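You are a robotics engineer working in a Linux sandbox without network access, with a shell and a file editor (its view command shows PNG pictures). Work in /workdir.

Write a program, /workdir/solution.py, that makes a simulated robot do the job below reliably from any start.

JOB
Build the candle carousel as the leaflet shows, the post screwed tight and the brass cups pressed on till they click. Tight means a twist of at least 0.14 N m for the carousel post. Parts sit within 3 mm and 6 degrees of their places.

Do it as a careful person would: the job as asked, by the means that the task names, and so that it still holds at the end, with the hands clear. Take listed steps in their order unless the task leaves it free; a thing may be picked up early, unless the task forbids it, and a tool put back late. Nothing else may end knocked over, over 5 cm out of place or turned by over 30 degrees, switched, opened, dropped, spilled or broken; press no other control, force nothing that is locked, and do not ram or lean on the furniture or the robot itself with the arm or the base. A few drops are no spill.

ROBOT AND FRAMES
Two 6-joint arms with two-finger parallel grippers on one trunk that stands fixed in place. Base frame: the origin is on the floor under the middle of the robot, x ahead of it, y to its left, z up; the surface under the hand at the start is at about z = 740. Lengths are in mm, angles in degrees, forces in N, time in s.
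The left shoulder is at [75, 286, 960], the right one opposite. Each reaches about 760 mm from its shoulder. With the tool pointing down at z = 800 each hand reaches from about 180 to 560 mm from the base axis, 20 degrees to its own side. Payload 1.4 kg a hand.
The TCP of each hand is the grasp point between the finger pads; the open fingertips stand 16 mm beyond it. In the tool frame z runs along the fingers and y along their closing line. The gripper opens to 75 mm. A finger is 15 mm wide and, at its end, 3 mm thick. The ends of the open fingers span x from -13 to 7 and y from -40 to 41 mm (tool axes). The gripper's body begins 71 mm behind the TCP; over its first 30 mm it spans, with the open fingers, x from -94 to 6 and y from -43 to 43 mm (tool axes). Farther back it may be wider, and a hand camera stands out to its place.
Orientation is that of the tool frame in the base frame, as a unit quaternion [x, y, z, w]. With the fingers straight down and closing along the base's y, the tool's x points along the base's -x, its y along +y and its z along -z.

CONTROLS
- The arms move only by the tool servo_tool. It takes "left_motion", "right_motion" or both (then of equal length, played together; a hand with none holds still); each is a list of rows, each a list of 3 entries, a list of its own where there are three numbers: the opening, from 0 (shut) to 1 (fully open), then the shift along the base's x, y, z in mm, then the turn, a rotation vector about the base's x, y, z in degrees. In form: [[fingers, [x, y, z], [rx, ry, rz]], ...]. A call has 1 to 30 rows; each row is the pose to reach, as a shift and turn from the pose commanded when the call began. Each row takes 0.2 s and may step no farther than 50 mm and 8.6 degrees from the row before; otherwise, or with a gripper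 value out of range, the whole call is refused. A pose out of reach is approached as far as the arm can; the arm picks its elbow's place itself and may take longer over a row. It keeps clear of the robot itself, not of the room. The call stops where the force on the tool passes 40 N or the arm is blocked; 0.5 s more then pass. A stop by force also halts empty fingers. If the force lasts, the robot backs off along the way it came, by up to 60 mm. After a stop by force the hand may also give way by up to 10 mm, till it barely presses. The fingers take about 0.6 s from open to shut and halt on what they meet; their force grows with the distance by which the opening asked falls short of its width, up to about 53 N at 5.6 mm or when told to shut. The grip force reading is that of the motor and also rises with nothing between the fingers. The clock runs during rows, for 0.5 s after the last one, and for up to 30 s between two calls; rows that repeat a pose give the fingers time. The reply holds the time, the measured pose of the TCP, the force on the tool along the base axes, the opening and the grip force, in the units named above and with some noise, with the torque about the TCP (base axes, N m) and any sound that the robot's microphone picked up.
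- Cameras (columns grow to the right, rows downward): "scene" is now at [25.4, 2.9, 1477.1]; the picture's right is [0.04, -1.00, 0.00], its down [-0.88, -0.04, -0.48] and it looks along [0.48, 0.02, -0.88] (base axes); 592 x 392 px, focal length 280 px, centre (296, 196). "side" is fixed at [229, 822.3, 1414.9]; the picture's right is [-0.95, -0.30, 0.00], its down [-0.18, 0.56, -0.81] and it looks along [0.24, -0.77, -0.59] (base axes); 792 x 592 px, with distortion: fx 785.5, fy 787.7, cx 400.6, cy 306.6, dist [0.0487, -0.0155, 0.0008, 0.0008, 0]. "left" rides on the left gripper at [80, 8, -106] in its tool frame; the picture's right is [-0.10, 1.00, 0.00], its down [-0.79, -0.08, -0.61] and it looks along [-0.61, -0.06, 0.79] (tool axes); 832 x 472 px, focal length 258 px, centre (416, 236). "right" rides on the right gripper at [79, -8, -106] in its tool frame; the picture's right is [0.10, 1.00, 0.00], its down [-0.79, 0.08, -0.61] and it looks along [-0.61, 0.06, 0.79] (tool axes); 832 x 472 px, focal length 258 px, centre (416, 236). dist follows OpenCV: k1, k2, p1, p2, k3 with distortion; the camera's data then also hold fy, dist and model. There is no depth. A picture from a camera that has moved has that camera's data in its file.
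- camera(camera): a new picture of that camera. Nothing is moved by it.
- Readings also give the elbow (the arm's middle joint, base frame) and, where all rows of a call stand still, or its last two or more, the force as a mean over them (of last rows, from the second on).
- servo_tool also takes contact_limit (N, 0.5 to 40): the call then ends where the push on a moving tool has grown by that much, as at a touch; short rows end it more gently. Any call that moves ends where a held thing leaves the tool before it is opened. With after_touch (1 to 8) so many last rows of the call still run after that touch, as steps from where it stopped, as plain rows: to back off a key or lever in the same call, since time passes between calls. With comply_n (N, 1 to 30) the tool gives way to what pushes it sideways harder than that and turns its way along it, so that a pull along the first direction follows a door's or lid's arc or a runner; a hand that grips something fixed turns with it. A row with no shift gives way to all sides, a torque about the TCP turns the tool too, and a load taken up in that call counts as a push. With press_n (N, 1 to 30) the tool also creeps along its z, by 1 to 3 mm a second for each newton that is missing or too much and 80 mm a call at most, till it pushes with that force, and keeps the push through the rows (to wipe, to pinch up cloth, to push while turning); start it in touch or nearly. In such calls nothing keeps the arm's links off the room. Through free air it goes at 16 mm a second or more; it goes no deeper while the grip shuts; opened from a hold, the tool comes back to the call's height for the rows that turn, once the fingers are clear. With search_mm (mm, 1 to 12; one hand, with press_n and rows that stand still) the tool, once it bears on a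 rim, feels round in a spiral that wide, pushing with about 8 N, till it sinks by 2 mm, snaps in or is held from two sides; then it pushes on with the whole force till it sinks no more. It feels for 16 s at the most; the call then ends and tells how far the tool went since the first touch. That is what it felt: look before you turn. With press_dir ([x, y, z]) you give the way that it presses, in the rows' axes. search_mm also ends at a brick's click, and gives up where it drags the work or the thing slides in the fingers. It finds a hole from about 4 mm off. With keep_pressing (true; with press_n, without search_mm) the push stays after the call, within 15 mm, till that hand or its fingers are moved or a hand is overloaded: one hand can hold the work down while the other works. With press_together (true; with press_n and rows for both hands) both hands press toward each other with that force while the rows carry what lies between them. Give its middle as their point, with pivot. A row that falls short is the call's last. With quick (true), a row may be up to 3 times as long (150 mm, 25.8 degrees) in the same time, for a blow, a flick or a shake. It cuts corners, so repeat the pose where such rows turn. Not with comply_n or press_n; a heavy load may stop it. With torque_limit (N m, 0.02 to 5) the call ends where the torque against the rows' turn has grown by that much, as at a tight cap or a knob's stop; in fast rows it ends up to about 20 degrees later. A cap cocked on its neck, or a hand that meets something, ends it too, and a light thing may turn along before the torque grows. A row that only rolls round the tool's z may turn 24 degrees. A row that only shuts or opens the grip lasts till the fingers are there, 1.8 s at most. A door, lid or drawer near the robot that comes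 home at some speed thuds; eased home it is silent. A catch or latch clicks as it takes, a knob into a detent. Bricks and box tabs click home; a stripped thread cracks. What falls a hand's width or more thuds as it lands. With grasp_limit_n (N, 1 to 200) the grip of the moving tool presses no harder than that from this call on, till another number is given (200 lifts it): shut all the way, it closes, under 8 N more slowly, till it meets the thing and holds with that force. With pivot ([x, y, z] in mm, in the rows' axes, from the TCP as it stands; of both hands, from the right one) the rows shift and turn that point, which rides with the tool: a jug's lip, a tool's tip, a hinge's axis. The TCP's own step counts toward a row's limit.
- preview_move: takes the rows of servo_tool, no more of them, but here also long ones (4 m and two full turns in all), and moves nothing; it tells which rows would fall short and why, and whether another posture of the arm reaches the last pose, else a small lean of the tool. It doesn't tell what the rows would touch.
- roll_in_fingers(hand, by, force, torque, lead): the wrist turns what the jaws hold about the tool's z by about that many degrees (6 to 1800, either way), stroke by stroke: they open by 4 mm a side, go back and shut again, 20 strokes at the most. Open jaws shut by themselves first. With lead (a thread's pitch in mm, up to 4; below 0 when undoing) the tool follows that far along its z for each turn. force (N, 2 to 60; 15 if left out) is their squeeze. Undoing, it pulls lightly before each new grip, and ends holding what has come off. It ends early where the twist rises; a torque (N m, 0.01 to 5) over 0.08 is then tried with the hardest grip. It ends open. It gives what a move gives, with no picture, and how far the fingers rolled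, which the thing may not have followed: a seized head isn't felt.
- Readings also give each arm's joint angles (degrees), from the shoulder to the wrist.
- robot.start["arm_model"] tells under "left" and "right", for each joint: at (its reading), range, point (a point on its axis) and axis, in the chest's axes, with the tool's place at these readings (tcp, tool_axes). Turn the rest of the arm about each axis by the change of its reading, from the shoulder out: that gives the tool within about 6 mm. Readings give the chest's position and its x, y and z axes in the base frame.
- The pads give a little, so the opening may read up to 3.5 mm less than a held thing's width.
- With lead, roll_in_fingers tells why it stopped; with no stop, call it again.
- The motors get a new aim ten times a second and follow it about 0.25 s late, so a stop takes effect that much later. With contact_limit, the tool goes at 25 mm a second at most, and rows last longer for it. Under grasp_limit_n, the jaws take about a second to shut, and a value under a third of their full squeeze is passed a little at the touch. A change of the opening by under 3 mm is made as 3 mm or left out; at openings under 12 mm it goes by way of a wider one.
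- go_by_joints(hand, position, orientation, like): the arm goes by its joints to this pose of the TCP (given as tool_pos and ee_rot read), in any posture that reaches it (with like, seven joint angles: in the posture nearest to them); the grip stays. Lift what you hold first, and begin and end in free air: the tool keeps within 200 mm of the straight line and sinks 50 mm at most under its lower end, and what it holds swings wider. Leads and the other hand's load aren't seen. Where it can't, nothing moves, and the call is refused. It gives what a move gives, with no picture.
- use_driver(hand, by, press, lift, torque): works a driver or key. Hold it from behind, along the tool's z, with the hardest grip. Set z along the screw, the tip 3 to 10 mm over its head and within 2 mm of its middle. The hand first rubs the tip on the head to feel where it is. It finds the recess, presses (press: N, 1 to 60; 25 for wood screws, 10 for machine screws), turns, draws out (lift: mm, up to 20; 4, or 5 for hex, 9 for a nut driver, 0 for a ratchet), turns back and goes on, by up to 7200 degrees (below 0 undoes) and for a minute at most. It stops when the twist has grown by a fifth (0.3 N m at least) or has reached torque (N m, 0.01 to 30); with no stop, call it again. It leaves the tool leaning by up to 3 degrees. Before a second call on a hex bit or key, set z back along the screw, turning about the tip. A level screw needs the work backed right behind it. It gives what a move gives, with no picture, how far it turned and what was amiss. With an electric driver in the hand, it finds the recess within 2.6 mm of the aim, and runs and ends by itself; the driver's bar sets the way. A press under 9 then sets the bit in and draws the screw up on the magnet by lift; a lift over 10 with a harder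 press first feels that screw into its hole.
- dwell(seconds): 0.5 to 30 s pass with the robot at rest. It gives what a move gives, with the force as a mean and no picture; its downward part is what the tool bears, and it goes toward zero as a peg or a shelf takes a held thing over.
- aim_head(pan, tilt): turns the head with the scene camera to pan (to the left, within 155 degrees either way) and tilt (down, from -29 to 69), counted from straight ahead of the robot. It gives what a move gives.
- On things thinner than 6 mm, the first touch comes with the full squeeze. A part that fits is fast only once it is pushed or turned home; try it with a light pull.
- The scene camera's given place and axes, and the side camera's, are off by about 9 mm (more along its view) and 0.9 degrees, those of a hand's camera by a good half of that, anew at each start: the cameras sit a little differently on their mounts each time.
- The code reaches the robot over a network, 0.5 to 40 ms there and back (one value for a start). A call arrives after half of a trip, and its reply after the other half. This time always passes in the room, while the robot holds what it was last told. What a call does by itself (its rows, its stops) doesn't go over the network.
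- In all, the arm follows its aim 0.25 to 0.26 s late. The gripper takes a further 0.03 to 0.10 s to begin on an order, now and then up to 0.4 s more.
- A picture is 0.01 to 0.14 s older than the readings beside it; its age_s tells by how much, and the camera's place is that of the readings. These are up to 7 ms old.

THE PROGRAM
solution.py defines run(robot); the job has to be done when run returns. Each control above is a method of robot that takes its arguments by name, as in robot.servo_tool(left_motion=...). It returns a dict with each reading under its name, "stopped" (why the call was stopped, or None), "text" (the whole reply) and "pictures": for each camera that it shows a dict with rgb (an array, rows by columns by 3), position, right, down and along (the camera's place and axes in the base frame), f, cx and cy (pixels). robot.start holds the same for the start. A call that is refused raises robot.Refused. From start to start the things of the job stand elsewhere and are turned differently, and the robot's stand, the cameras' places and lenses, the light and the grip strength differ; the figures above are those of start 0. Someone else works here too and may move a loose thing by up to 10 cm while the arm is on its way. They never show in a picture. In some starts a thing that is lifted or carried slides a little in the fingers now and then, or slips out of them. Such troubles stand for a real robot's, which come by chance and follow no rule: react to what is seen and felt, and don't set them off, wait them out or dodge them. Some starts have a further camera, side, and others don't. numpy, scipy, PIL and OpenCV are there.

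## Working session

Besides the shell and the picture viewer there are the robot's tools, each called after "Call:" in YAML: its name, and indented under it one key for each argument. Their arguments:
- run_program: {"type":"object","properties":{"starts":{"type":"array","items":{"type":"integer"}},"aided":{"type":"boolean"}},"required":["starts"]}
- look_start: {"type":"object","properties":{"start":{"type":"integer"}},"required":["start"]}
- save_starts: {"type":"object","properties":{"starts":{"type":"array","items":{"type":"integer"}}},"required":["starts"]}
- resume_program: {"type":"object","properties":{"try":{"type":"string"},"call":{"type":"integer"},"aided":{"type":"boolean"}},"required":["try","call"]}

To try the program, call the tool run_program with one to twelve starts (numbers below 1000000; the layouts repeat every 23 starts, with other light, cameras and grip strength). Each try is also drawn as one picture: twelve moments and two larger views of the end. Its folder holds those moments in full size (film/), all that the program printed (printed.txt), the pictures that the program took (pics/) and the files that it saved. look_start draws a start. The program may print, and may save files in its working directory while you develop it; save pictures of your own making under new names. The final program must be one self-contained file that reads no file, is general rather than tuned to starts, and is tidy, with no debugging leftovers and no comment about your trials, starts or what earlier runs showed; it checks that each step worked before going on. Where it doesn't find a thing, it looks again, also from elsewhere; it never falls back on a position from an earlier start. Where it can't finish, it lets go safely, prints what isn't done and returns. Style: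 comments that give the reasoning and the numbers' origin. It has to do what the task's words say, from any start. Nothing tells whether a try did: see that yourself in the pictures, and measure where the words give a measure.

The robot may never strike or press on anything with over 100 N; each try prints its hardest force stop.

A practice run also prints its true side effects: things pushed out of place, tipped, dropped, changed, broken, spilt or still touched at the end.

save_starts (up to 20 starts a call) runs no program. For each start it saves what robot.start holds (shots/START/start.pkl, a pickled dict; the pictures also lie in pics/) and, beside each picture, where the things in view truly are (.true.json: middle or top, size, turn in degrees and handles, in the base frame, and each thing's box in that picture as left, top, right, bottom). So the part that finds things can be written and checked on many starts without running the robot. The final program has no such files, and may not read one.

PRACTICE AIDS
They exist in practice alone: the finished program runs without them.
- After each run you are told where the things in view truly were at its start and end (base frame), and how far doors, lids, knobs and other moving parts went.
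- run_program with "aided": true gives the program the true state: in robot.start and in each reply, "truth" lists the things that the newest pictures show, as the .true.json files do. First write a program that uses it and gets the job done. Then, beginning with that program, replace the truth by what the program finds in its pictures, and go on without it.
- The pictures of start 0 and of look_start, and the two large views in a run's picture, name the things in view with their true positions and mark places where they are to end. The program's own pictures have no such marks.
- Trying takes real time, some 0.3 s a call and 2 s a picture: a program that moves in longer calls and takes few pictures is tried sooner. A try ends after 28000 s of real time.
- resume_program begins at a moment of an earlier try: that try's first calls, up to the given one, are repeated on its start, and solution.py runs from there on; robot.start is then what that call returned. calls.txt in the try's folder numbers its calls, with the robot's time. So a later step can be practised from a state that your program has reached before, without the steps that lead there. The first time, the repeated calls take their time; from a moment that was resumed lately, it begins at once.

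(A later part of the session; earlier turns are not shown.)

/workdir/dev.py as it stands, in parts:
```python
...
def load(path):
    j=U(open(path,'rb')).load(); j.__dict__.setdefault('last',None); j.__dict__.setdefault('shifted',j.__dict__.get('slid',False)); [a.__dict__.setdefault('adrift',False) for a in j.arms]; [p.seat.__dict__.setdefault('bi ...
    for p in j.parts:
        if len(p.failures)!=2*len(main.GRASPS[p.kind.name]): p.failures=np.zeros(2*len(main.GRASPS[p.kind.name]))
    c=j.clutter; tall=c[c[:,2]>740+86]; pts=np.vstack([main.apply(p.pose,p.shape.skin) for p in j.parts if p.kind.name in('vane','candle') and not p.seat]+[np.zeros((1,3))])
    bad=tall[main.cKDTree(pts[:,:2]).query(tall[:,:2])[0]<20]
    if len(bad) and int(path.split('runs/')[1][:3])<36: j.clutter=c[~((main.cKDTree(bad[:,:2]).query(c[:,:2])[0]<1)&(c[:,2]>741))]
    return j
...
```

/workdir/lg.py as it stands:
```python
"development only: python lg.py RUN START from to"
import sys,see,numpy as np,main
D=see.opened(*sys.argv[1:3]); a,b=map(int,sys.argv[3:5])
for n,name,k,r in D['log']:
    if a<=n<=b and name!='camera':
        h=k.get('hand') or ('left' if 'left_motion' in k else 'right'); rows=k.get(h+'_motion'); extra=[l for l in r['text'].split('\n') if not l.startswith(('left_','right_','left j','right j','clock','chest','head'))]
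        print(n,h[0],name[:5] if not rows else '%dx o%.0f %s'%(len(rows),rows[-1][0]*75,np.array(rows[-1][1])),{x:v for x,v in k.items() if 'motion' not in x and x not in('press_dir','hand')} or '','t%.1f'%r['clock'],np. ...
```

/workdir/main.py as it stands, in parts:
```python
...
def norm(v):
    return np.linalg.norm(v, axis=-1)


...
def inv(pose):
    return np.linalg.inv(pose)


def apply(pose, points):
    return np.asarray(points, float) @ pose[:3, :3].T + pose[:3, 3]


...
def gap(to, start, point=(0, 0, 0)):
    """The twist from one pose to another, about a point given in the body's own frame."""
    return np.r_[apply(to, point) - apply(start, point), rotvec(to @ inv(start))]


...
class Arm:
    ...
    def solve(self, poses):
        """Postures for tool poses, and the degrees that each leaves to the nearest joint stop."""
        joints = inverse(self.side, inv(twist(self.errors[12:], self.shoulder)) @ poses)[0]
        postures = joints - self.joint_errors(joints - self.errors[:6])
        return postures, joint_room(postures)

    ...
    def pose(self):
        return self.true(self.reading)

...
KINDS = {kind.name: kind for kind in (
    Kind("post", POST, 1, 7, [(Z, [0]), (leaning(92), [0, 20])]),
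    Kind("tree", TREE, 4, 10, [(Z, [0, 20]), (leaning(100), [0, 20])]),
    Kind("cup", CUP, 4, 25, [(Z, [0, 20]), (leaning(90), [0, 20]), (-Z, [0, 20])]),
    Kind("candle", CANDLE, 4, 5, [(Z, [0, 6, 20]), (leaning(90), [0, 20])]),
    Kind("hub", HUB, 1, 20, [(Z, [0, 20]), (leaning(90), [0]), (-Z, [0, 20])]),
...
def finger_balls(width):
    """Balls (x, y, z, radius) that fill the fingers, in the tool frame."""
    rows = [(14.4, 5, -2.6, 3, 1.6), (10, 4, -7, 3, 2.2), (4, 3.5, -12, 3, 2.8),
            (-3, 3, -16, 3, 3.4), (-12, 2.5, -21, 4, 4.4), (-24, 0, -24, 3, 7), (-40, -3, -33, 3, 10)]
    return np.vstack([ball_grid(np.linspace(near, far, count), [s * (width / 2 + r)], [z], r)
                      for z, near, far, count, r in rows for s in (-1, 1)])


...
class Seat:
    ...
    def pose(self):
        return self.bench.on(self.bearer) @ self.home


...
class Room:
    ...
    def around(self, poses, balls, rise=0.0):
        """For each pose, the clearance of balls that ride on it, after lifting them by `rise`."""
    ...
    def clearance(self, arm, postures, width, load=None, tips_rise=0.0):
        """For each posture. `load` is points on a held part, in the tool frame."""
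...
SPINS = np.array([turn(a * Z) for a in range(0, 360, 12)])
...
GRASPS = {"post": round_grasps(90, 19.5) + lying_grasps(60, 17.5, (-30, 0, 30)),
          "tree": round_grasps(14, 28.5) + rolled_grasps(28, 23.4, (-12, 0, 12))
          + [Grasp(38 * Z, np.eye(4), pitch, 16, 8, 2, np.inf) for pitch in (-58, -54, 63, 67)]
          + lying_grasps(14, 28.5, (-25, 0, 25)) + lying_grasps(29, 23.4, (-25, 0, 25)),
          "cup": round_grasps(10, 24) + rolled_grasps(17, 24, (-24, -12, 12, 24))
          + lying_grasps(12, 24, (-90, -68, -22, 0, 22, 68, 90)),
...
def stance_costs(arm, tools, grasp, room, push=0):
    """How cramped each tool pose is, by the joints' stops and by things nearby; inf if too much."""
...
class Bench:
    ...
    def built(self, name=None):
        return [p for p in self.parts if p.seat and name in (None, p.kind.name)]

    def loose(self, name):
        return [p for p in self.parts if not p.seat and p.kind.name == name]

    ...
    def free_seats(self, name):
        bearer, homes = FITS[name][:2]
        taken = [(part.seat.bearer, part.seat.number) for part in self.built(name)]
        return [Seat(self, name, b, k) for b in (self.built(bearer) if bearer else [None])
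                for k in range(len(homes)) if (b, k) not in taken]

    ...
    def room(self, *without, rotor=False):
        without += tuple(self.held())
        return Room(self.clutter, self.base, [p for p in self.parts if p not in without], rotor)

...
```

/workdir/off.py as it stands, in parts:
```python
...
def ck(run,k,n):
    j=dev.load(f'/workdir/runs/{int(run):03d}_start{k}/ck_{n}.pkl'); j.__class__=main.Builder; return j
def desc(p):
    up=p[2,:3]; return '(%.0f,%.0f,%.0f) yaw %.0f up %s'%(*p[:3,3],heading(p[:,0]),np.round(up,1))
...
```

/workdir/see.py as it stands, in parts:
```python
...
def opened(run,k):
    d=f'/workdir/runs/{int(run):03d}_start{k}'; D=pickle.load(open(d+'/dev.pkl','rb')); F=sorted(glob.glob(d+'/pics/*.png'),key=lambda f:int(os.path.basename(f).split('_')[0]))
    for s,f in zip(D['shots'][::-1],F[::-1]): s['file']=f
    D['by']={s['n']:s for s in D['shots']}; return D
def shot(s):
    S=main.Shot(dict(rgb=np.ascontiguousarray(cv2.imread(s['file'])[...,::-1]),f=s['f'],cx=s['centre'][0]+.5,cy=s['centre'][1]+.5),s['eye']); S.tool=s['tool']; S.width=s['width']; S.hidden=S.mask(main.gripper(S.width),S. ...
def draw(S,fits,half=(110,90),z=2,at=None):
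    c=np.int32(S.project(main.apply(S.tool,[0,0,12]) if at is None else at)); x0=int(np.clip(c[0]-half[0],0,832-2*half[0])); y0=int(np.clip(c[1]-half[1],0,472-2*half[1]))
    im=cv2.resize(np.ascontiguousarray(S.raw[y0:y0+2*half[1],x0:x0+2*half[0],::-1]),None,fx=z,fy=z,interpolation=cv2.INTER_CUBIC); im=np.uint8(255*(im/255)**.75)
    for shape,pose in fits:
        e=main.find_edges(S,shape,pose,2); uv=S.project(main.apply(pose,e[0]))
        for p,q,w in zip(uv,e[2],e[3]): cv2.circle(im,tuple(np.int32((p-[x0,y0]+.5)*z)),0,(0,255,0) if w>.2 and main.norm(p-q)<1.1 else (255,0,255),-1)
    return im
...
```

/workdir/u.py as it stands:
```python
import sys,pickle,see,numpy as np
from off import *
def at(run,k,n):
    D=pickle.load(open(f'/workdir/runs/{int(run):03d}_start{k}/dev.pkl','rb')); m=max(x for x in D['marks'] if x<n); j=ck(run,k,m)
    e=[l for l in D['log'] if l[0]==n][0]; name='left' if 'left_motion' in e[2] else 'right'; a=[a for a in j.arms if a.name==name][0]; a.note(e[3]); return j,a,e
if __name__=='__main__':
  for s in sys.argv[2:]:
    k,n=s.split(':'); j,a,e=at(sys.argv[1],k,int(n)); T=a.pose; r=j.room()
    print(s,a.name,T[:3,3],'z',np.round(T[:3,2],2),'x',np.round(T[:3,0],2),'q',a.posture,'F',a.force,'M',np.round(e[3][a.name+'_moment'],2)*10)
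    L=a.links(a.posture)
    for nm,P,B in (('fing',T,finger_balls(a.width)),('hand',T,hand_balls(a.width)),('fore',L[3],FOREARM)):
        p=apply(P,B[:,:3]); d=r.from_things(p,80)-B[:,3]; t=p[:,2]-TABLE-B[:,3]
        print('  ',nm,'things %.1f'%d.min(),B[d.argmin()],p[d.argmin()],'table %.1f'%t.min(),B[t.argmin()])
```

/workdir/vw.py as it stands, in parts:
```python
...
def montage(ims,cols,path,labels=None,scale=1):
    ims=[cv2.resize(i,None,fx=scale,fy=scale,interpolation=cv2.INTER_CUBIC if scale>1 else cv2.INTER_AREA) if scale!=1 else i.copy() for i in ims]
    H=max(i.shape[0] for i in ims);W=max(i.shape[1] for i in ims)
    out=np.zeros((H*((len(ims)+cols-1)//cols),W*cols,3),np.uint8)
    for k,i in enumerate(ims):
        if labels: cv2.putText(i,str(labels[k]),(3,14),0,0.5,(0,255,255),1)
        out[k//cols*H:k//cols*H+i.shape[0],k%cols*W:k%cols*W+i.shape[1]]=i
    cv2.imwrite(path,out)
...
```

```bash
cd /workdir && python lg.py 44 44 330 360 120 | cut -c1-200; python - <<'E'
import see,cv2,numpy as np,main,vw
D=see.opened(44,44)
from off import *
j=ck(44,44,354); t=[p for p in j.built('tree') if p.pose[0,3]<440 and p.pose[1,3]>60][0]
ims=[];lab=[]
for n in (354,356,382,460,508,643):
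    sh=see.shot(D['by'][n]); ims.append(see.draw(sh,[],(110,90),2,apply(t.pose,[0,0,25]))); lab.append(str(n))
vw.montage(ims,3,'v/a.png',lab)
E
```

```text
330 l 8x o33 [-1.4  1.5 43.2]  t543.8 [312.4  14.5 826. ] F [-0.4  0.9 -1.1] Mz 0.0 w 33.6 
331 l 22x o42 [-10.7  -0.2  -8.1]  t549.2 [302.6  10.9 823.6] F [-0.9  0.1  0.2] Mz 0.02 w 42.6 
333 l 2x o42 [ -0.1  -0.7 -14.9]  t550.2 [304.   11.1 807.9] F [-1.1  0.6  0.2] Mz 0.02 w 42.6 
334 l 4x o42 [ 19.2 -11.2 -23.1] {'contact_limit': 20} t552.0 [319.3   0.8 785. ] F [-2.1  3.1  0.8] Mz -0.02 w 42.6 
336 l 2x o42 [ 2.1 -0.3 -0.4]  t552.9 [322.9  -0.1 784.5] F [-1.9  1.4  0.2] Mz -0.02 w 42.6 
337 l 5x o42 [ -0.9  -0.2 -14.1] {'contact_limit': 20} t554.4 [323.1  -0.5 770.3] F [-2.1  1.2  0.6] Mz -0.03 w 42.6 
338 l 2x o42 [-1.2  0.6  0.1]  t555.4 [321.5   1.2 769.3] F [ 1.  -0.1 -0.5] Mz 0.01 w 42.6 
339 l 2x o0 [0. 0. 0.] {'grasp_limit_n': 30} t556.9 [320.8   1.1 768.1] F [ 0.4 -0.5  0. ] Mz -0.02 w 27.8 
340 l 3x o0 [-1.   1.9 30.4]  t558.0 [319.5   3.8 796.6] F [ 1.7 -2.4 -1.2] Mz -0.02 w 27.8 
341 l 25x o0 [88.  84.4  1. ]  t563.6 [408.5  86.8 802.7] F [ 0.6 -0.6  0.1] Mz -0.04 w 27.8 
343 l 3x o0 [ 16.  -14.9  -1.9]  t565.0 [423.9  73.4 799.2] F [-1.1  1.6 -0.6] Mz -0.01 w 27.8 
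345 l 6x o0 [  0.8  -1.2 -11.2]  t566.8 [425.2  71.8 789.2] F [-0.5 -0.4  1. ] Mz 0.01 w 27.8 
346 l 3x o0 [-1.1  1.  -0.8]  t567.9 [424.8  72.4 787.5] F [0.8 0.5 0.7] Mz 0.03 w 27.8 
347 l 3x o0 [-1.2  1.2 -1.7]  t569.0 [423.8  72.3 786.5] F [ 3.8 -1.7 -1.6] Mz -0.04 w 27.8 
349 l 3x o0 [ 0.8 -0.9 -3.6]  t570.3 [424.1  72.9 784. ] F [-1.4  1.4  0.8] Mz 0.02 w 27.8 
351 l 1x o0 [ 1.9 -1.1  1. ]  t571.2 [424.2  72.6 784. ] F [-1.5  1.2  0.7] Mz -0.03 w 27.8 
352 l 2x o38 [0. 0. 0.] {'grasp_limit_n': 200} t572.3 [424.5  72.8 783.9] F [0.  0.6 0.7] Mz 0.01 w 38.9 
353 l 5x o38 [-2.9  1.9 42.1]  t573.8 [421.4  73.9 819.9] F [-0.3 -0.1 -0.3] Mz 0.02 w 38.9 
355 l 27x o38 [-112.  -110.3   -4.4]  t582.2 [312.1 -37.2 822.9] F [ 0.1 -0.1  0.5] Mz 0.02 w 38.9 
357 l 2x o38 [ -0.9   0.7 -14.1]  t583.2 [310.5 -36.  807.9] F [0.6 0.5 0.5] Mz 0.0 w 38.9 
358 l 4x o38 [ 20.4 -12.3 -23.7] {'contact_limit': 20} t585.1 [330.2 -48.6 783.8] F [-2.9  2.9 -0.4] Mz 0.0 w 38.9 
360 l 5x o38 [  1.    0.4 -16.1] {'contact_limit': 20} t586.6 [330.6 -49.4 768.3] F [-0.8 -0.7  1.1] Mz 0.01 w 38.9 
```

View /workdir/v/a.png

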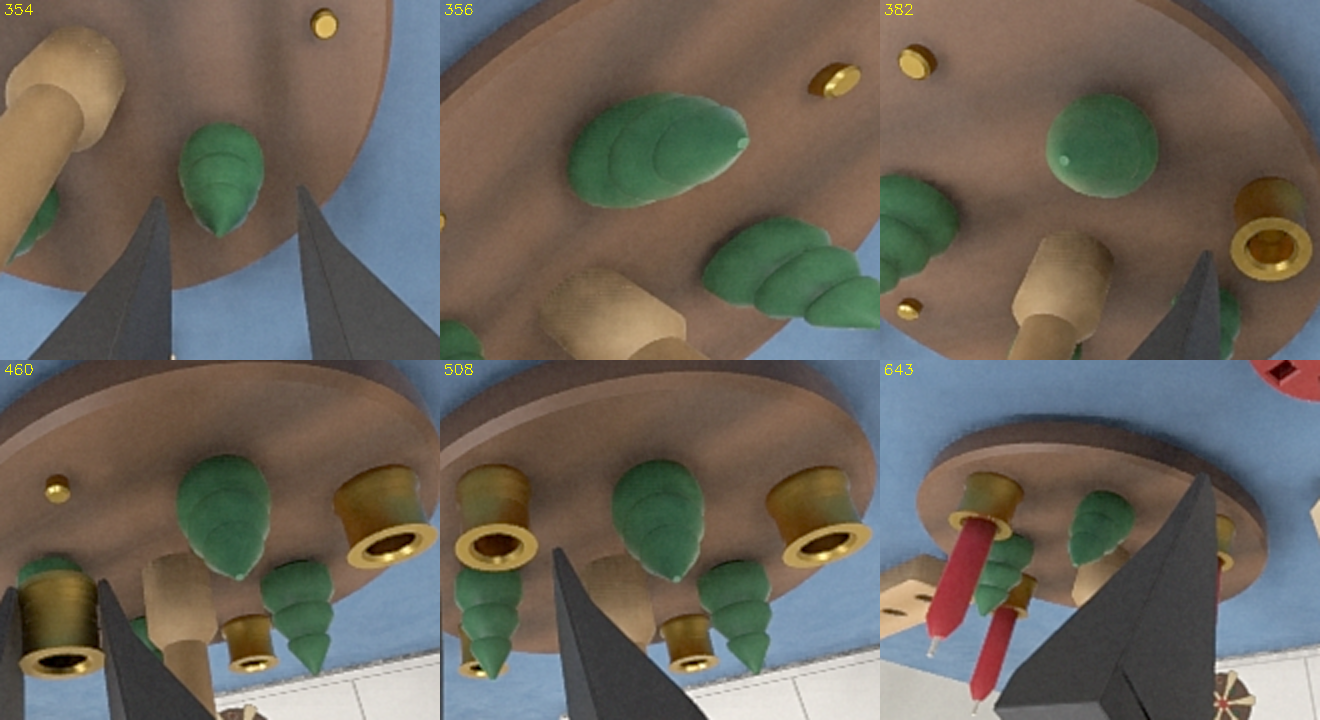

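```bash
cd /workdir && python - <<'E'
import see,numpy as np
from off import *
D=see.opened(44,44)
for n,name,k,r in D['log']:
    if name=='servo_tool' and n in (245,247,249,255,264,266,299,301,303,304,306,308,309,310,311,313,314,315):
        print(n,np.array(r['left_joint angles']),np.array(r['left_tool_pos']),np.array(k['left_motion'][-1][1]),np.array(k['left_motion'][-1][2]),len(k['left_motion']), [l for l in r['text'].split('\n') if 'reach' in l])
E
```

```text
245 [23.9 65.   0.  40.1 71.5 89.7 28.6] [496.8  82.6 824. ] [179.2  72.1  27.4] [-1.1 -0.2 50.8] 18 []
247 [24.  71.1  0.  34.7 72.6 88.9 28.9] [497.8  78.  795.9] [  0.3  -2.5 -30.8] [-0.1  2.6  0.2] 5 []
249 [23.8 71.8  0.  36.8 70.3 88.7 29. ] [496.6  79.7 781. ] [ -0.1  -0.7 -13.2] [ 0. -0. -0.] 6 []
255 [23.7 73.1  0.  34.2 71.7 88.6 29. ] [498.3  79.6 780.5] [-1.4  0.2 -4.3] [ 0. -0. -0.] 3 []
264 [23.5 70.4  0.  35.3 73.4 88.1 28.6] [495.1  81.7 800.3] [-0.9  0.6 23.3] [0. 0. 0.] 5 []
266 [23.7 71.6  0.  34.  72.9 88.5 28.6] [498.3  79.7 794.3] [ 2.3 -1.9 -6.8] [ 0.4 -0.4 -0.2] 2 []
299 [23.9 73.   0.  29.6 76.7 88.4 28.7] [496.7  78.8 802.2] [-0.9  0.6 23.3] [ 0. -0. -0.] 5 []
301 [23.8 74.8  0.  29.6 77.1 88.4 28.9] [491.2  81.9 788. ] [ -8.6   4.1 -19.2] [1.1 2.7 0.1] 3 []
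303 [23.8 78.6  0.  22.6 76.5 88.1 28.6] [508.1  73.7 782.1] [ 7.7 -3.6 -5.2] [ 0.  0. -0.] 6 []
304 [23.8 78.6  0.  22.9 76.5 88.1 28.6] [507.3  74.2 780.9] [ 4.9 -2.4 -5.3] [ 0.  0. -0.] 3 ["left hand out of reach, approached as far as the arm can: row 1 (row 1: the arm can't take that pose from this posture; short by 4.0 mm and 0.0 degrees)"]
306 [23.8 78.2  0.  23.9 76.  88.1 28.6] [507.   74.2 780.6] [ 0.1 -0.1 -3.8] [ 0.  0. -0.] 3 []
308 [23.7 78.3  0.  23.8 76.  88.  28.6] [506.7  74.3 780. ] [ 0.1 -0.1 -3.2] [ 0.  0. -0.] 3 []
309 [23.8 74.5  0.  31.9 72.4 88.  28.6] [500.1  76.9 778.6] [-13.6   5.4 -11.7] [ 0.5  2.  -0.1] 8 []
310 [23.7 74.3  0.  32.1 72.  87.  28.6] [500.5  74.1 779.8] [0. 0. 0.] [ 0. -0. -0.] 2 []
311 [23.7 74.3  0.  32.1 72.  87.  28.6] [500.5  74.1 779.8] [-0.1  0.1  0. ] [ 0.  0. -0.] 1 []
313 [ 20.5  61.8   0.   52.2  19.9  71.  -20.2] [647.8  37.9 846.8] [165.2 -45.6  84. ] [-18.6 -51.8 -50. ] 18 []
315 [ 20.3  62.7   0.   54.1  17.3  71.  -20.3] [647.3  40.4 829.8] [  0.1   2.1 -16. ] [-0. -0. -0.] 2 []
```

```bash
cd /workdir && python - <<'E'
from off import *
j=ck(44,44,233); kind=KINDS['tree']; part=[p for p in j.loose('tree') if p.pose[0,3]<400][0]; room=j.room(part)
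for seat in j.free_seats('tree'):
  print('seat',seat.number,desc(seat.pose))
  for arm in j.arms:
    for gi in range(2,9):
        g=GRASPS['tree'][gi]; tools=seat.pose@SPINS@g.pose; c=stance_costs(arm,tools,g,room); 
        if np.isfinite(c.min()):
            k=c.argsort()[:3]; P,sl=arm.solve(tools[k]); fr=room.clearance(arm,P,g.opening,tips_rise=11); un=room.around(tools[k],finger_balls(g.opening))
            print(arm.name,gi,'g%.1f a%.1f'%(g.cost,g.awkward),[('%.1f'%c[kk],'el%.0f q5 %.0f'%(p[2],p[5]),'fr%.0f un%.1f'%(f,u)) for kk,p,f,u in zip(k,P,fr,un) if np.isfinite(c[kk])])
E
```

```text
seat 0 (497,90,757) yaw 3 up [0. 0. 1.]
left 2 g0.8 a1.0 [('1.3', 'el83 q5 105', 'fr10 un5.1')]
left 3 g0.4 a0.0 [('0.3', 'el45 q5 29', 'fr17 un6.0'), ('0.8', 'el76 q5 110', 'fr15 un5.8'), ('0.9', 'el49 q5 40', 'fr10 un5.9')]
left 4 g0.1 a0.0 [('2.1', 'el68 q5 42', 'fr7 un5.2'), ('2.6', 'el68 q5 114', 'fr9 un5.0'), ('6.2', 'el68 q5 30', 'fr5 un5.3')]
left 6 g0.4 a2.0 [('1.9', 'el54 q5 -109', 'fr9 un4.0'), ('2.1', 'el65 q5 -96', 'fr7 un4.0'), ('7.5', 'el74 q5 -82', 'fr4 un3.9')]
left 7 g0.6 a3.6 [('0.2', 'el85 q5 -70', 'fr15 un3.6'), ('0.3', 'el74 q5 -85', 'fr15 un3.7'), ('0.3', 'el61 q5 -100', 'fr15 un3.7')]
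left 8 g0.8 a5.0 [('0.2', 'el108 q5 -40', 'fr14 un3.5'), ('0.3', 'el74 q5 -88', 'fr14 un3.5'), ('0.3', 'el57 q5 -105', 'fr14 un3.5')]
seat 1 (421,86,756) yaw 3 up [0. 0. 1.]
left 2 g0.8 a1.0 [('0.3', 'el93 q5 84', 'fr15 un4.2'), ('0.3', 'el101 q5 96', 'fr15 un4.2'), ('0.4', 'el102 q5 -95', 'fr14 un4.3')]
left 3 g0.4 a0.0 [('1.7', 'el97 q5 102', 'fr10 un4.9'), ('1.8', 'el100 q5 115', 'fr16 un4.9'), ('7.9', 'el101 q5 -114', 'fr7 un5.0')]
left 6 g0.4 a2.0 [('1.3', 'el121 q5 1', 'fr9 un3.1'), ('1.3', 'el120 q5 -11', 'fr9 un3.1'), ('2.2', 'el118 q5 -23', 'fr7 un3.1')]
left 7 g0.6 a3.6 [('0.1', 'el130 q5 1', 'fr14 un2.8'), ('0.1', 'el129 q5 12', 'fr14 un2.9'), ('0.1', 'el129 q5 -11', 'fr14 un2.8')]
left 8 g0.8 a5.0 [('0.1', 'el137 q5 1', 'fr14 un2.7'), ('0.2', 'el136 q5 12', 'fr14 un2.7'), ('0.2', 'el136 q5 -10', 'fr14 un2.6')]
right 6 g0.4 a2.0 [('1.5', 'el47 q5 82', 'fr9 un3.1'), ('5.5', 'el60 q5 68', 'fr5 un3.2')]
right 7 g0.6 a3.6 [('0.2', 'el76 q5 55', 'fr14 un2.9'), ('0.3', 'el64 q5 70', 'fr14 un2.9'), ('0.3', 'el47 q5 85', 'fr14 un2.8')]
right 8 g0.8 a5.0 [('0.2', 'el100 q5 26', 'fr14 un2.8'), ('0.2', 'el92 q5 40', 'fr14 un2.8'), ('0.3', 'el82 q5 54', 'fr14 un2.8')]
```

```bash
cd /workdir && grep -E "^(168|307|3[0-9][0-9]) " runs/044_start61/trace.txt | cut -c1-1500; python - <<'E'
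import see,numpy as np
from off import *
D=see.opened(44,61)
for n,name,k,r in D['log']:
    if name=='servo_tool' and 176<n<215:
        print(n,np.array(r['right_joint angles']),np.array(r['right_tool_pos']),np.array(k['right_motion'][-1][1]),len(k['right_motion']),np.array(r['right_contact_force']), [l for l in r['text'].split('\n') if 'reach' in l])
E
python see.py 44 61 | awk '$1>=168 && $1<=215' | cut -c1-260
```

```text
168 tree r 3 =2.7 2s w27.9 0.4,0.0,54.2' 0.2,-1.2,14.7' [ 0.9,-0.5,6.4 0.9,-0.4,6.4 0.8,-0.2,6.5 0.1,-0.9,6.1' 1.2,-0.9,6.4 1.1,-0.5,6.2 1.0,-0.6,6.2 0.1,-0.9,6.0' 2.0,-2.1,5.8 1.2,-1.1,6.1 0.9,-1.0,6.2 ] 0.9,-1.0,6.2 1.5,-2.1,6.5 -0.2,-1.2,20.9' 0.3,1.1,18.3' [ 2.1,1.4,12.5 2.1,1.5,12.9 1.3,1.9,12.9 -0.1,2.1,13.2' 1.8,0.7,13.1 0.2,2.2,12.8 1.3,1.2,13.0 -0.1,2.1,13.1' 1.3,1.1,13.0 0.2,2.0,12.9 1.2,1.5,13.1 ] 1.2,1.5,13.1 0.6,1.5,14.4 0.1,1.3,22.3' 0.8,1.7,22.3' [ 1.2,1.5,11.8 1.2,0.4,10.8 -0.3,0.1,5.7 -0.2,-1.2,5.9' 0.5,-1.0,5.4 0.6,-0.5,5.4 0.4,-0.2,5.9 -0.3,-0.9,5.8' 1.6,-2.3,5.3 0.9,-1.4,5.4 0.6,-1.3,5.5 ] 0.6,-1.3,5.5 2.0,-3.4,6.2 -0.6,-1.5,19.3' -0.4,1.0,17.9' [ 1.2,-1.5,10.1 1.0,-0.7,5.9 1.1,-0.7,5.6 -0.0,-0.9,5.8' 1.3,-1.6,5.8 -0.3,-0.1,5.5 1.1,-1.1,5.8 -0.0,-0.9,5.8' 1.3,-1.6,5.6 0.9,-1.4,5.5 0.9,-1.1,5.9 ] 0.9,-1.1,5.9 1.2,-1.8,6.5 -0.1,-2.1,22.7' 2.4,1.0,20.9' [ 1.7,2.1,11.8 1.6,2.0,11.5 0.2,1.2,9.1 0.1,-0.4,9.6' 0.5,-0.8,6.0 0.5,-0.6,5.9 0.4,-0.3,5.9 -0.1,-0.9,6.2' 0.9,-1.0,5.9 0.9,-0.8,5.9 0.6,-0.7,6.0 ] 0.6,-0.7,6.0 2.0,-3.1,7.5 -0.3,-1.1,19.7' -1.7,2.8,17.8' [ 0.8,-2.1,7.8 0.7,-2.4,6.0 0.5,-2.1,5.5 -0.0,-1.7,5.8' 1.7,-2.5,6.0 0.5,-1.7,6.4 0.9,-2.0,5.9 0.0,-1.8,5.8' 1.8,-2.8,6.1 0.7,-1.2,6.5 1.6,-1.7,6.0 ] 1.6,-1.7,6.0 1.4,-2.0,5.6 -1.0,-3.2,24.9' TROUBLE a tree does not go into its seat
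307 stock [400.6 -39. ] po0 tr3 cu4 ca4 hu1 va6 []
307 tree r 3 >5.0 3s
315 tree l 3 =2.5 2s w27.8 -0.6,-1.4,39.7' -1.3,-1.0,14.2' [ -0.2,-0.9,6.4 -0.5,0.8,3.9 -0.4,-0.2,4.0 0.6,-0.1,4.1' -0.6,0.5,0.8 0.1,0.8,0.6' ] 0.1,0.8,0.6 0.1,0.8,0.6 0.1,0.8,0.6 chk [-0.5  0.   0.6] 0.95
340 tree r 1 >5.6 4s w27.7
356 tree r 3 =2.5 1s w27.9 3.0,3.6,46.1' -1.7,0.0,14.6' [ 1.0,-0.1,5.3 0.4,-0.1,3.7 0.8,-0.3,0.7 -0.3,-0.5,1.2' ] -0.3,-0.5,1.2 -0.3,-0.5,1.2 -0.3,-0.5,1.2 chk [ 0.6 -0.1  0.3] 0.93
378 tree r 6 >4.9 3s w27.9
394 tree r 3 =2.5 1s w27.9 -3.0,2.8,41.0' 0.9,-0.2,18.0' [ 2.7,0.4,7.4 2.4,0.0,7.2 0.5,0.3,4.8 -0.2,-0.8,4.5' 1.5,-0.3,2.8 0.7,-0.4,3.1' 2.1,-0.5,0.4 0.7,-0.4,0.6' ] 0.7,-0.4,0.6 0.7,-0.4,0.6 0.7,-0.4,0.6 chk [ 0.4 -0.3 -0.5] 0.87
177 [-0.5 66.2  0.  45.  68.  90.1 59.1] [ 552.8 -267.4  793.3] [ 0.4 -0.1 29.9] 3 [ 5.1 -0.2 -0.9] []
178 [ 48.8  46.4   0.   68.8  62.7  89.8 -38.5] [365.2   8.  850.3] [-188.9  274.6   51.4] 30 [0.1 0.  1.4] []
179 [ 48.9  47.5   0.   71.3  59.2  89.8 -38.5] [364.3   7.9 831.6] [ -0.2   0.3 -19.2] 2 [ 0.2 -0.5 -0.2] []
181 [ 49.8  54.4   0.   68.8  58.2  91.9 -37.7] [363.1   8.8 791.3] [ -1.3   1.3 -39.4] 5 [0.3 0.4 0.7] []
183 [ 49.9  55.6   0.   68.6  57.5  92.  -37.5] [363.2   9.5 783. ] [ -0.2   1.4 -10.1] 6 [0.4 0.6 1.6] []
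184 [ 49.9  55.6   0.   68.6  57.5  92.1 -37.5] [363.2   9.6 783. ] [-0.9  0.4 -0.1] 3 [-0.5 -0.8  2.4] []
185 [ 50.1  55.5   0.   68.8  57.3  92.4 -37.4] [362.9   9.8 783.1] [-1.9  0.6  0. ] 3 [ 1.4 -0.1  1.3] []
187 [ 50.1  55.8   0.   68.3  57.8  92.4 -37.3] [362.8   9.8 783.1] [ 1.6  2.3 -0.1] 3 [ 0.2 -2.   1.3] []
188 [ 50.2  56.2   0.   67.6  58.4  92.6 -37.1] [362.7  10.3 782.9] [-1.   2.1  0.3] 3 [-1.4 -2.   1.6] []
189 [ 50.3  55.3   0.   69.1  57.   92.8 -37.1] [362.4  10.1 783. ] [-3.1 -4.  -0.4] 3 [ 2.2 -0.1  0.8] []
191 [ 50.1  55.9   0.   68.2  57.9  92.8 -37.2] [363.6   8.9 782.8] [6.1 0.  0.4] 3 [-2.3 -3.2  0.6] []
192 [ 50.3  55.9   0.   68.2  57.9  92.8 -37.2] [362.8   9.9 783.2] [-2.9  1.9 -0.3] 3 [-0.5 -1.1  1.3] []
193 [ 50.3  55.1   0.   69.6  56.6  92.8 -37.2] [362.4   9.9 783.3] [-2.8 -2.   0.3] 3 [1.3 0.1 1.4] []
194 [ 50.2  55.4   0.   69.   57.3  93.  -37.2] [363.    8.9 783.6] [ 5.  -1.5  2.1] 1 [-0.8 -1.2 -0.7] []
195 [ 50.2  54.5   0.   67.3  60.4  93.  -37.2] [362.9   8.3 798. ] [-0.  -0.5 20.5] 5 [ 0.6 -0.1  0.3] []
197 [ 50.2  54.5   0.   67.8  59.2  92.6 -37.2] [363.7  10.4 795.2] [ 0.3  1.1 -5.8] 1 [0.7 1.5 0.1] []
199 [ 50.1  54.9   0.   68.3  58.   92.4 -37.2] [364.3  11.  789.4] [ -0.3  -0.7 -13.9] 6 [-1.4 -0.1  3.4] []
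200 [ 50.1  54.8   0.   68.3  58.   92.4 -37.2] [364.3  11.1 789.8] [-0.3 -0.5 -1. ] 3 [1.8 2.5 3.1] []
201 [ 50.2  54.2   0.   69.5  56.9  92.4 -37.1] [363.4  11.4 789.9] [-2.2 -1.8  0.4] 3 [2.3 1.  3.6] []
203 [ 50.   54.    0.   69.9  56.7  92.4 -37.3] [364.3  10.2 789.8] [ 3.  -2.3  0.2] 3 [0.7 1.2 2.5] []
204 [ 50.3  54.3   0.   69.4  57.1  92.4 -37.2] [362.7  11.8 789.6] [-2.6  4.5 -0. ] 3 [-3.2 -4.2  2.4] []
205 [ 50.1  54.1   0.   69.7  56.8  92.4 -37.2] [363.8  10.7 789.8] [ 0.5 -3.1 -0.4] 3 [0.  1.1 2.8] []
207 [ 49.9  54.2   0.   69.5  57.   92.3 -37.4] [364.4  10.  789.6] [ 4.  -1.6  0.2] 3 [-1.7 -0.4  2.1] []
208 [ 50.1  54.2   0.   69.5  57.1  92.3 -37.3] [363.3  10.9 789.5] [-3.5  3.9  0. ] 3 [-0.5 -1.5  2.2] []
209 [ 50.   54.2   0.   69.6  56.9  92.3 -37.3] [364.3  10.3 789.7] [ 1.  -3.1 -0.3] 3 [0.7 1.3 2.2] []
210 [ 50.   54.2   0.   69.2  57.4  92.3 -37.3] [363.7  10.4 791. ] [2.  4.3 9.3] 2 [-0.6 -0.1 -0.7] []
211 [ 49.9  53.6   0.   68.4  59.1  92.2 -37.4] [363.9   9.6 799.6] [-0.  -0.3 12.6] 5 [ 0.4  0.7 -0.8] []
213 [ 49.9  53.9   0.   68.   59.3  92.3 -37.4] [365.   10.3 799. ] [-0.1 -1.  -7.4] 2 [-0.4  0.6  0.2] []
168 r install BASE 0.93/538 [-0.4 -0.2  0.4 -0.   0.  -0. ] TREE 0.89/74 [-0.3 -0.   0.1 -0.4  0.2  0. ]
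170 r as_planned TREE 1.00/63 [ 1.8 -0.3 -0.9 -0.1 -0.  -0.1]
173 r as_planned TREE 0.92/88 [-0.2  0.6  2.3 -0.   0.1 -0.6]
180 r observe TREE 0.69/64 [-0.1  0.3  1.7 -2.1  0.4 -0. ] TREE 0.73/67 [-0.2 -0.3  3.2 -1.7  0.7 -0.1] TREE 0.91/57 [-0.1 -1.3  8.3  4.   0.2  0.1] BASE 0.92/472 [-0.9 -0.7  0.1 -0.   0.1  0. ] BASE 0.92/472 [-0.9 -0.7  0.1 -0.   0.1  0. ]
182 r observe TREE 0.89/57 [ 0.1 -0.1  0.3  0.4 -0.1 -0. ] BASE 0.94/469 [-0.1 -0.  -0.3 -0.  -0.1  0.1]
186 r observe TREE 0.91/56 [ 0.1 -0.  -0.   0.2 -0.2 -0. ] BASE 0.93/452 [-0.6  0.7 -0.3  0.1  0.   0. ]
190 r observe TREE 0.91/55 [ 0.1  0.  -0.1  0.2 -0.2 -0. ] BASE 0.94/451 [ 0.1  0.3  0.2  0.1  0.1 -0. ]
196 r observe TREE 0.91/57 [ 0.1 -0.1  0.3  0.4 -0.2  0. ] BASE 0.91/523 [ 0.3 -1.2  0.7 -0.2  0.  -0. ] BASE 0.91/523 [ 0.3 -1.2  0.7 -0.2  0.  -0. ]
198 r observe TREE 0.91/56 [ 0.1 -0.1  0.3  0.5 -0.2 -0. ] BASE 0.94/495 [ 0.2 -0.1 -0.4  0.1 -0.  -0. ]
202 r observe TREE 0.91/55 [ 0.1 -0.   0.1  0.5 -0.2  0. ] BASE 0.95/459 [ 0.5  0.2 -0.5  0.1 -0.1 -0. ]
206 r observe TREE 0.89/56 [ 0.   0.  -0.1  0.5 -0.2  0. ] BASE 0.95/458 [ 0.4 -0.7 -0.3 -0.   0.  -0.1]
212 r observe TREE 0.91/56 [ 0.1 -0.1  0.3  0.6 -0.3 -0. ] BASE 0.92/516 [-0.1 -0.3  1.4 -0.1  0.1 -0. ] BASE 0.92/516 [-0.1 -0.3  1.4 -0.1  0.1 -0. ]
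214 r observe TREE 0.91/56 [ 0.1 -0.1  0.3  0.6 -0.2  0. ] BASE 0.90/513 [-0.1 -0.1 -0.7 -0.  -0.   0. ]
```

```bash
cd /workdir && python see.py 44 61 173 180 182 190 202 214 h=60 z=3 c=3
```

```text
(no output)
```

View /workdir/v/a.png

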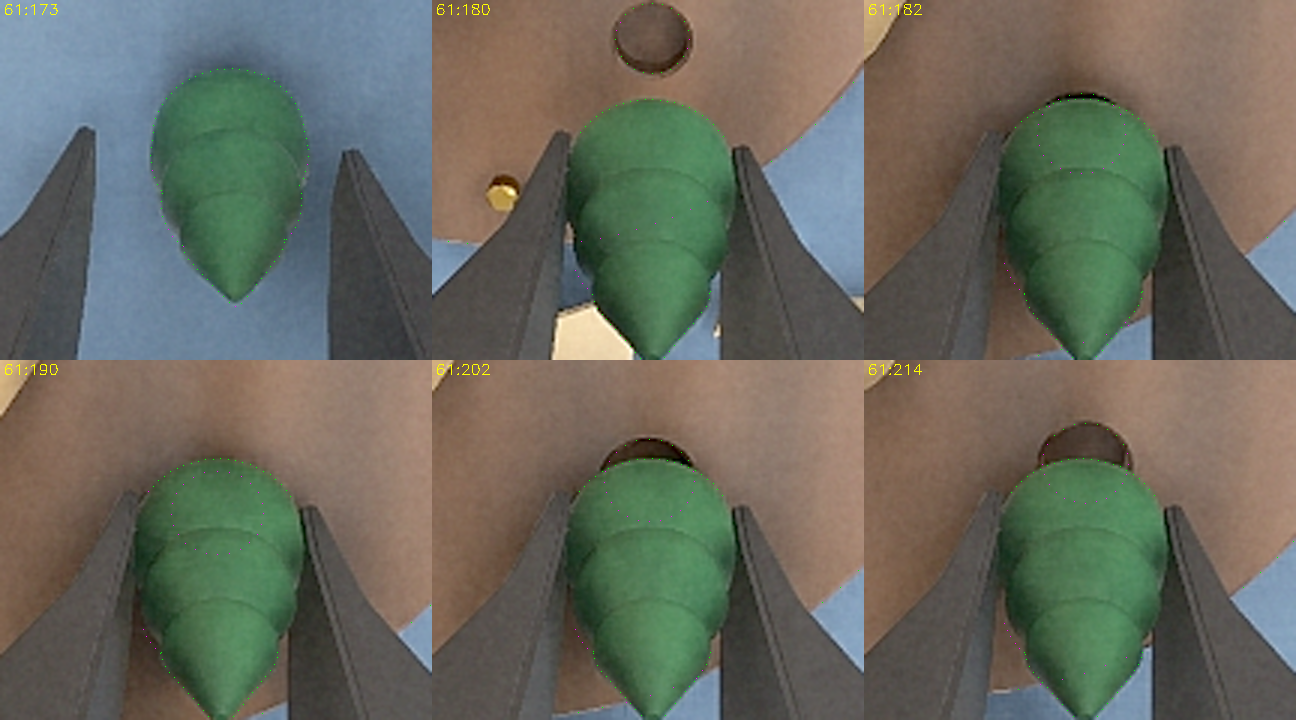

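```bash
cd /workdir && python u.py 44 61:185 61:203; python see.py 44 61 202 h=236 z=1.5 c=1; python - <<'E'
from off import *
j=ck(44,61,168); print(desc(j.base)); 
E
```

```text
61:185 right [361.3   1.9 778. ] z [ 0.  -0.1 -1. ] x [-0.1 -1.   0.1] q [ 50.1  55.5  68.8  57.3  92.4 -37.4] F [ 1.4 -0.1  1.3] M [ 0.3 -0.4  0. ]
   fing things 1.6 [-2.6 15.5 14.4  1.6] [346.2   4.9 763.2] table 21.6 [-2.6 15.5 14.4  1.6]
   hand things 23.2 [  55.    0. -135.   20.] [355.2 -42.5 916.7] table 86.1 [-58.   30.9 -64.   11. ]
   fore things 158.8 [40.  0.  0. 50.] [365.1  60.  974.5] table 184.5 [40.  0.  0. 50.]
61:203 right [362.6   2.4 784.6] z [ 0.  -0.1 -1. ] x [-0.1 -1.   0.1] q [ 50.   54.   69.9  56.6  92.5 -37.3] F [0.7 1.2 2.5] M [-0.2  0.1 -0.2]
   fing things 8.1 [-2.6 15.5 14.4  1.6] [347.7   5.6 769.7] table 28.1 [-2.6 15.5 14.4  1.6]
   hand things 23.9 [ -7. -36. -86.  16.] [397.3  11.2 871. ] table 93.2 [-58.   30.9 -64.   11. ]
   fore things 160.3 [40.  0.  0. 50.] [363.7  57.7 982. ] table 192.0 [40.  0.  0. 50.]
(400,-38,739) yaw 0 up [ 0. -0.  1.]
```

View /workdir/v/a.png

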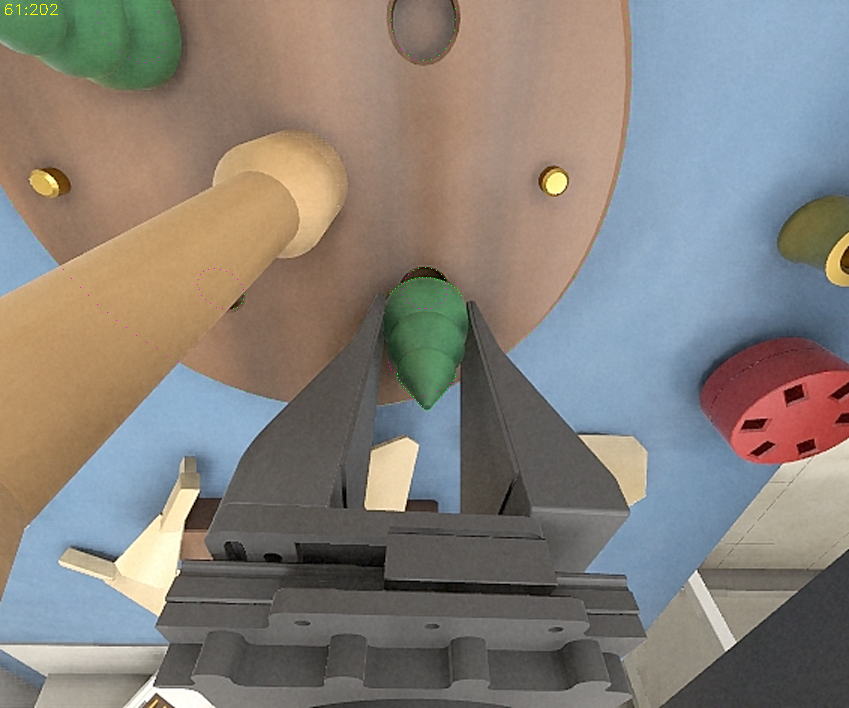

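```bash
cd /workdir && python lg.py 44 61 168 178 100 | cut -c1-170; cat > sl.py <<'E'
import glob,re,pickle,numpy as np,main,collections
from main import *
np.set_printoptions(precision=1,suppress=True,linewidth=190)
out=collections.defaultdict(list)
for f in sorted(glob.glob('runs/0[34]*/dev.pkl')):
    run,k=re.findall(r'\d+',f)[:2]
    if int(run)<39: continue
    S=pickle.load(open(f,'rb'))['shots']
    for a,b in zip(S,S[1:]):
        if a['tag']=='as_planned' and b['tag'] in('observe','set_down') and b['fits']:
            own=[x for x in b['fits'] if x['shape']==b['fits'][0]['shape']]
            best=own[0]
            if len(own)>1:
                o=max(own[1:3],key=lambda x:x['share'])
                if o['share']>best['share']+.12: best=o
            T=inv(b['tool']); d=gap(T@best['pose'],T@best['prior'],getattr(main,best['shape']).middle)
            out[best['shape']].append((run,k,b['n'],d,best['share']))
for n,v in out.items():
    A=np.array([x[3] for x in v]); print(n,len(v),'mean',A.mean(0),'sd',A.std(0))
    for x in v:
        if norm(x[3][:3])>3.5 or norm(x[3][3:])>6: print('   ',*x[:4],'%.2f'%x[4])
E
python sl.py
```

```text
169 r 13x o42 [ 111.6 -194.1   24.6]  t328.8 [ 550.2 -267.   846. ] F [ 2.2 -0.1  0.9] Mz 0.0 w 42.9 
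171 r 2x o42 [  4.3  -0.3 -15.5]  t329.8 [ 554.1 -267.4  832.4] F [-1.4  0.4  0.3] Mz -0.02 w 42.9 
172 r 6x o42 [ -2.8   0.  -51.5] {'contact_limit': 20} t332.3 [ 551.8 -266.6  778.5] F [ 4.4 -0.5  0.2] Mz 0.0 w 42.9 
174 r 2x o42 [1.6 0.9 3.6]  t333.3 [ 554.2 -266.1  784.1] F [-1.8  0.7  0. ] Mz 0.06 w 42.9 
175 r 5x o42 [ -0.4  -0.8 -15.2] {'contact_limit': 20} t334.8 [ 554.1 -266.5  769.8] F [ 3.8  0.1 -0.9] Mz 0.01 w 42.9 
176 r 2x o0 [0. 0. 0.] {'grasp_limit_n': 30} t336.3 [ 552.5 -266.6  766.5] F [-0.1  0.1  0. ] Mz 0.0 w 27.9 
177 r 3x o0 [ 0.4 -0.1 29.9]  t337.4 [ 552.8 -267.4  793.3] F [ 5.1 -0.2 -0.9] Mz -0.03 w 27.9 
178 r 30x o0 [-188.9  274.6   51.4]  t344.2 [365.2   8.  850.3] F [0.1 0.  1.4] Mz 0.0 w 27.9 
POST 14 mean [-0.5  0.2 -0.5 -0.2 -0.2  0.1] sd [0.7 0.6 0.6 0.6 1.3 0.2]
TREE 61 mean [-0.5  0.  -0.8 -0.   1.  -0. ] sd [0.9 0.2 1.4 0.2 3.2 0.1]
    040 35 304 [-0.9  0.  -0.8 -0.8  8.1  0.5] 0.65
    040 37 477 [ 1.1 -0.1  0.1 -0.2 21.8 -0.1] 1.00
    044 44 246 [-1.4  0.2 -5.6  0.2 -2.   0.1] 0.92
    044 61 180 [ 3.2 -0.4 -8.3 -0.6 -4.  -0.1] 0.91
CUP 48 mean [-0.8  0.  -0.1  0.   0.4  0. ] sd [0.8 0.1 0.9 0.1 1.7 0.1]
    042 35 1136 [-2.3  0.1 -4.  -0.  -1.  -0. ] 0.94
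CANDLE 37 mean [ 0.5 -0.   0.9 -0.2 -0.3  0.1] sd [1.9 0.2 3.3 0.3 1.4 0.1]
    040 34 1079 [-3.5 -0.  -5.6 -0.6 -2.8  0.2] 0.75
    042 35 1386 [ 6.9 -0.1  8.7 -0.3 -2.4  0.1] 0.89
    044 41 442 [ 5.5 -0.1  7.9  0.4 -0.2 -0.1] 0.88
    044 61 601 [ 5.4 -0.2  8.4 -0.2 -1.5  0.1] 0.91
    044 61 640 [ 2.1  0.2 12.7 -0.2  2.4  0. ] 0.93
VANE 94 mean [-0.5  0.  -0.4 -0.1 -0.3  0. ] sd [0.9 0.2 1.  0.3 2.1 0.3]
    042 35 2197 [-4.4  0.2  6.4 -2.2 -0.8  0.4] 0.98
    042 35 2350 [ -1.3  -0.1   0.2   0.3 -19.   -0.3] 0.87
HUB 9 mean [-0.9 -0.  -0.2  0.1  0.1 -0. ] sd [1.3 0.1 1.4 0.2 0.7 0.1]
    040 37 1217 [-3.6 -0.1 -3.2 -0.1  0.4  0.1] 0.99
```

```bash
cd /workdir && cat > sl2.py <<'E'
import glob,re,pickle,numpy as np,main,collections
from main import *
np.set_printoptions(precision=2,suppress=True,linewidth=190)
out=collections.defaultdict(list)
for f in sorted(glob.glob('runs/0[34]*/dev.pkl')):
    run,k=re.findall(r'\d+',f)[:2]
    if int(run)<39: continue
    D=pickle.load(open(f,'rb')); S=D['shots']; L={e[0]:e for e in D['log']}
    for a,b in zip(S,S[1:]):
        if a['tag']=='as_planned' and b['tag'] in('observe','set_down') and b['fits']:
            own=[x for x in b['fits'] if x['shape']==b['fits'][0]['shape']]
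            best=own[0]
            if len(own)>1:
                o=max(own[1:3],key=lambda x:x['share'])
                if o['share']>best['share']+.12: best=o
            T=inv(b['tool']); d=gap(T@best['pose'],T@best['prior'],getattr(main,best['shape']).middle)
            g=[n for n in range(a['n']+1,b['n']) if L[n][2].get('grasp_limit_n')==30]
            if not g: continue
            n=g[0]; h=a['arm']; sag=np.subtract(L[n][3][h+'_tool_pos'],L[n-1][3][h+'_tool_pos'])
            out[best['shape']].append((sag[2],d[2],d[0],'contact_limit' in L[n-1][2],norm(sag[:2])))
for n,v in out.items():
    A=np.array(v,float); ok=np.abs(A[:,1])<5.8; print(n,len(v),'sag mean %.1f sd %.1f min %.1f'%(A[:,0].mean(),A[:,0].std(),A[:,0].min()),'xy %.1f'%A[:,4].mean(),'slope',np.polyfit(A[ok,0],A[ok,1],1),'corr %.2f'%np.corrcoef(A[ok,0],A[ok,1])[0,1],'after lean %.1f after settle %.1f'%(A[A[:,3]>0,0].mean(),A[A[:,3]==0,0].mean()))
print(np.array(out['TREE'])[:,:2].T)
E
python sl2.py
```

```text
POST 14 sag mean -1.1 sd 0.9 min -2.5 xy 1.0 slope [ 0.15 -0.31] corr 0.21 after lean -1.4 after settle -0.7
TREE 61 sag mean -0.9 sd 1.0 min -4.1 xy 0.9 slope [ 0.6  -0.13] corr 0.59 after lean -1.1 after settle -0.6
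CUP 48 sag mean -0.7 sd 0.9 min -3.0 xy 0.9 slope [0.69 0.34] corr 0.74 after lean -0.9 after settle -0.3
CANDLE 37 sag mean -1.0 sd 1.1 min -3.7 xy 1.0 slope [ 0.14 -0.01] corr 0.12 after lean -1.6 after settle -0.7
VANE 94 sag mean -0.4 sd 0.8 min -2.9 xy 0.8 slope [ 0.32 -0.3 ] corr 0.37 after lean -0.4 after settle -0.4
HUB 9 sag mean -0.7 sd 1.1 min -3.0 xy 1.1 slope [0.82 0.43] corr 0.63 after lean -0.8 after settle -0.6
[[-0.6  -0.8  -1.1  -1.3   0.   -1.3  -0.9  -1.   -1.5   0.2   0.2   0.   -1.1  -0.2  -0.4  -0.5  -1.3   0.   -0.2  -4.1  -0.1  -0.8  -1.    0.5  -1.7  -0.8   0.7  -0.9  -0.2   1.3  -1.6
  -0.5   0.   -1.   -3.6  -2.   -1.7  -0.5  -3.   -0.5  -0.4  -1.   -0.7  -2.5  -1.2  -0.8  -0.7  -1.2  -0.5  -1.3  -1.2  -3.3   0.   -0.6  -0.5  -0.6  -1.9   0.5  -1.4  -1.   -1.  ]
 [-0.45 -0.88 -1.34 -0.44 -0.07 -0.7  -0.79  0.13 -0.96  0.09  1.55 -0.45 -0.59  0.5   0.12 -0.24 -0.26  0.15 -0.23  0.11 -0.03 -0.27 -0.35  0.37 -0.98 -0.29  0.12 -0.79 -0.49  0.41 -1.72
  -0.27  0.1  -1.14 -2.83 -1.37 -1.43 -0.99 -1.04  0.03 -0.66 -1.02 -0.14 -5.63 -1.37 -1.09 -0.29 -2.31 -1.   -1.26 -0.38 -8.27 -0.11 -0.15 -0.57 -0.73 -1.16  0.24 -1.25 -0.75 -1.34]]
```

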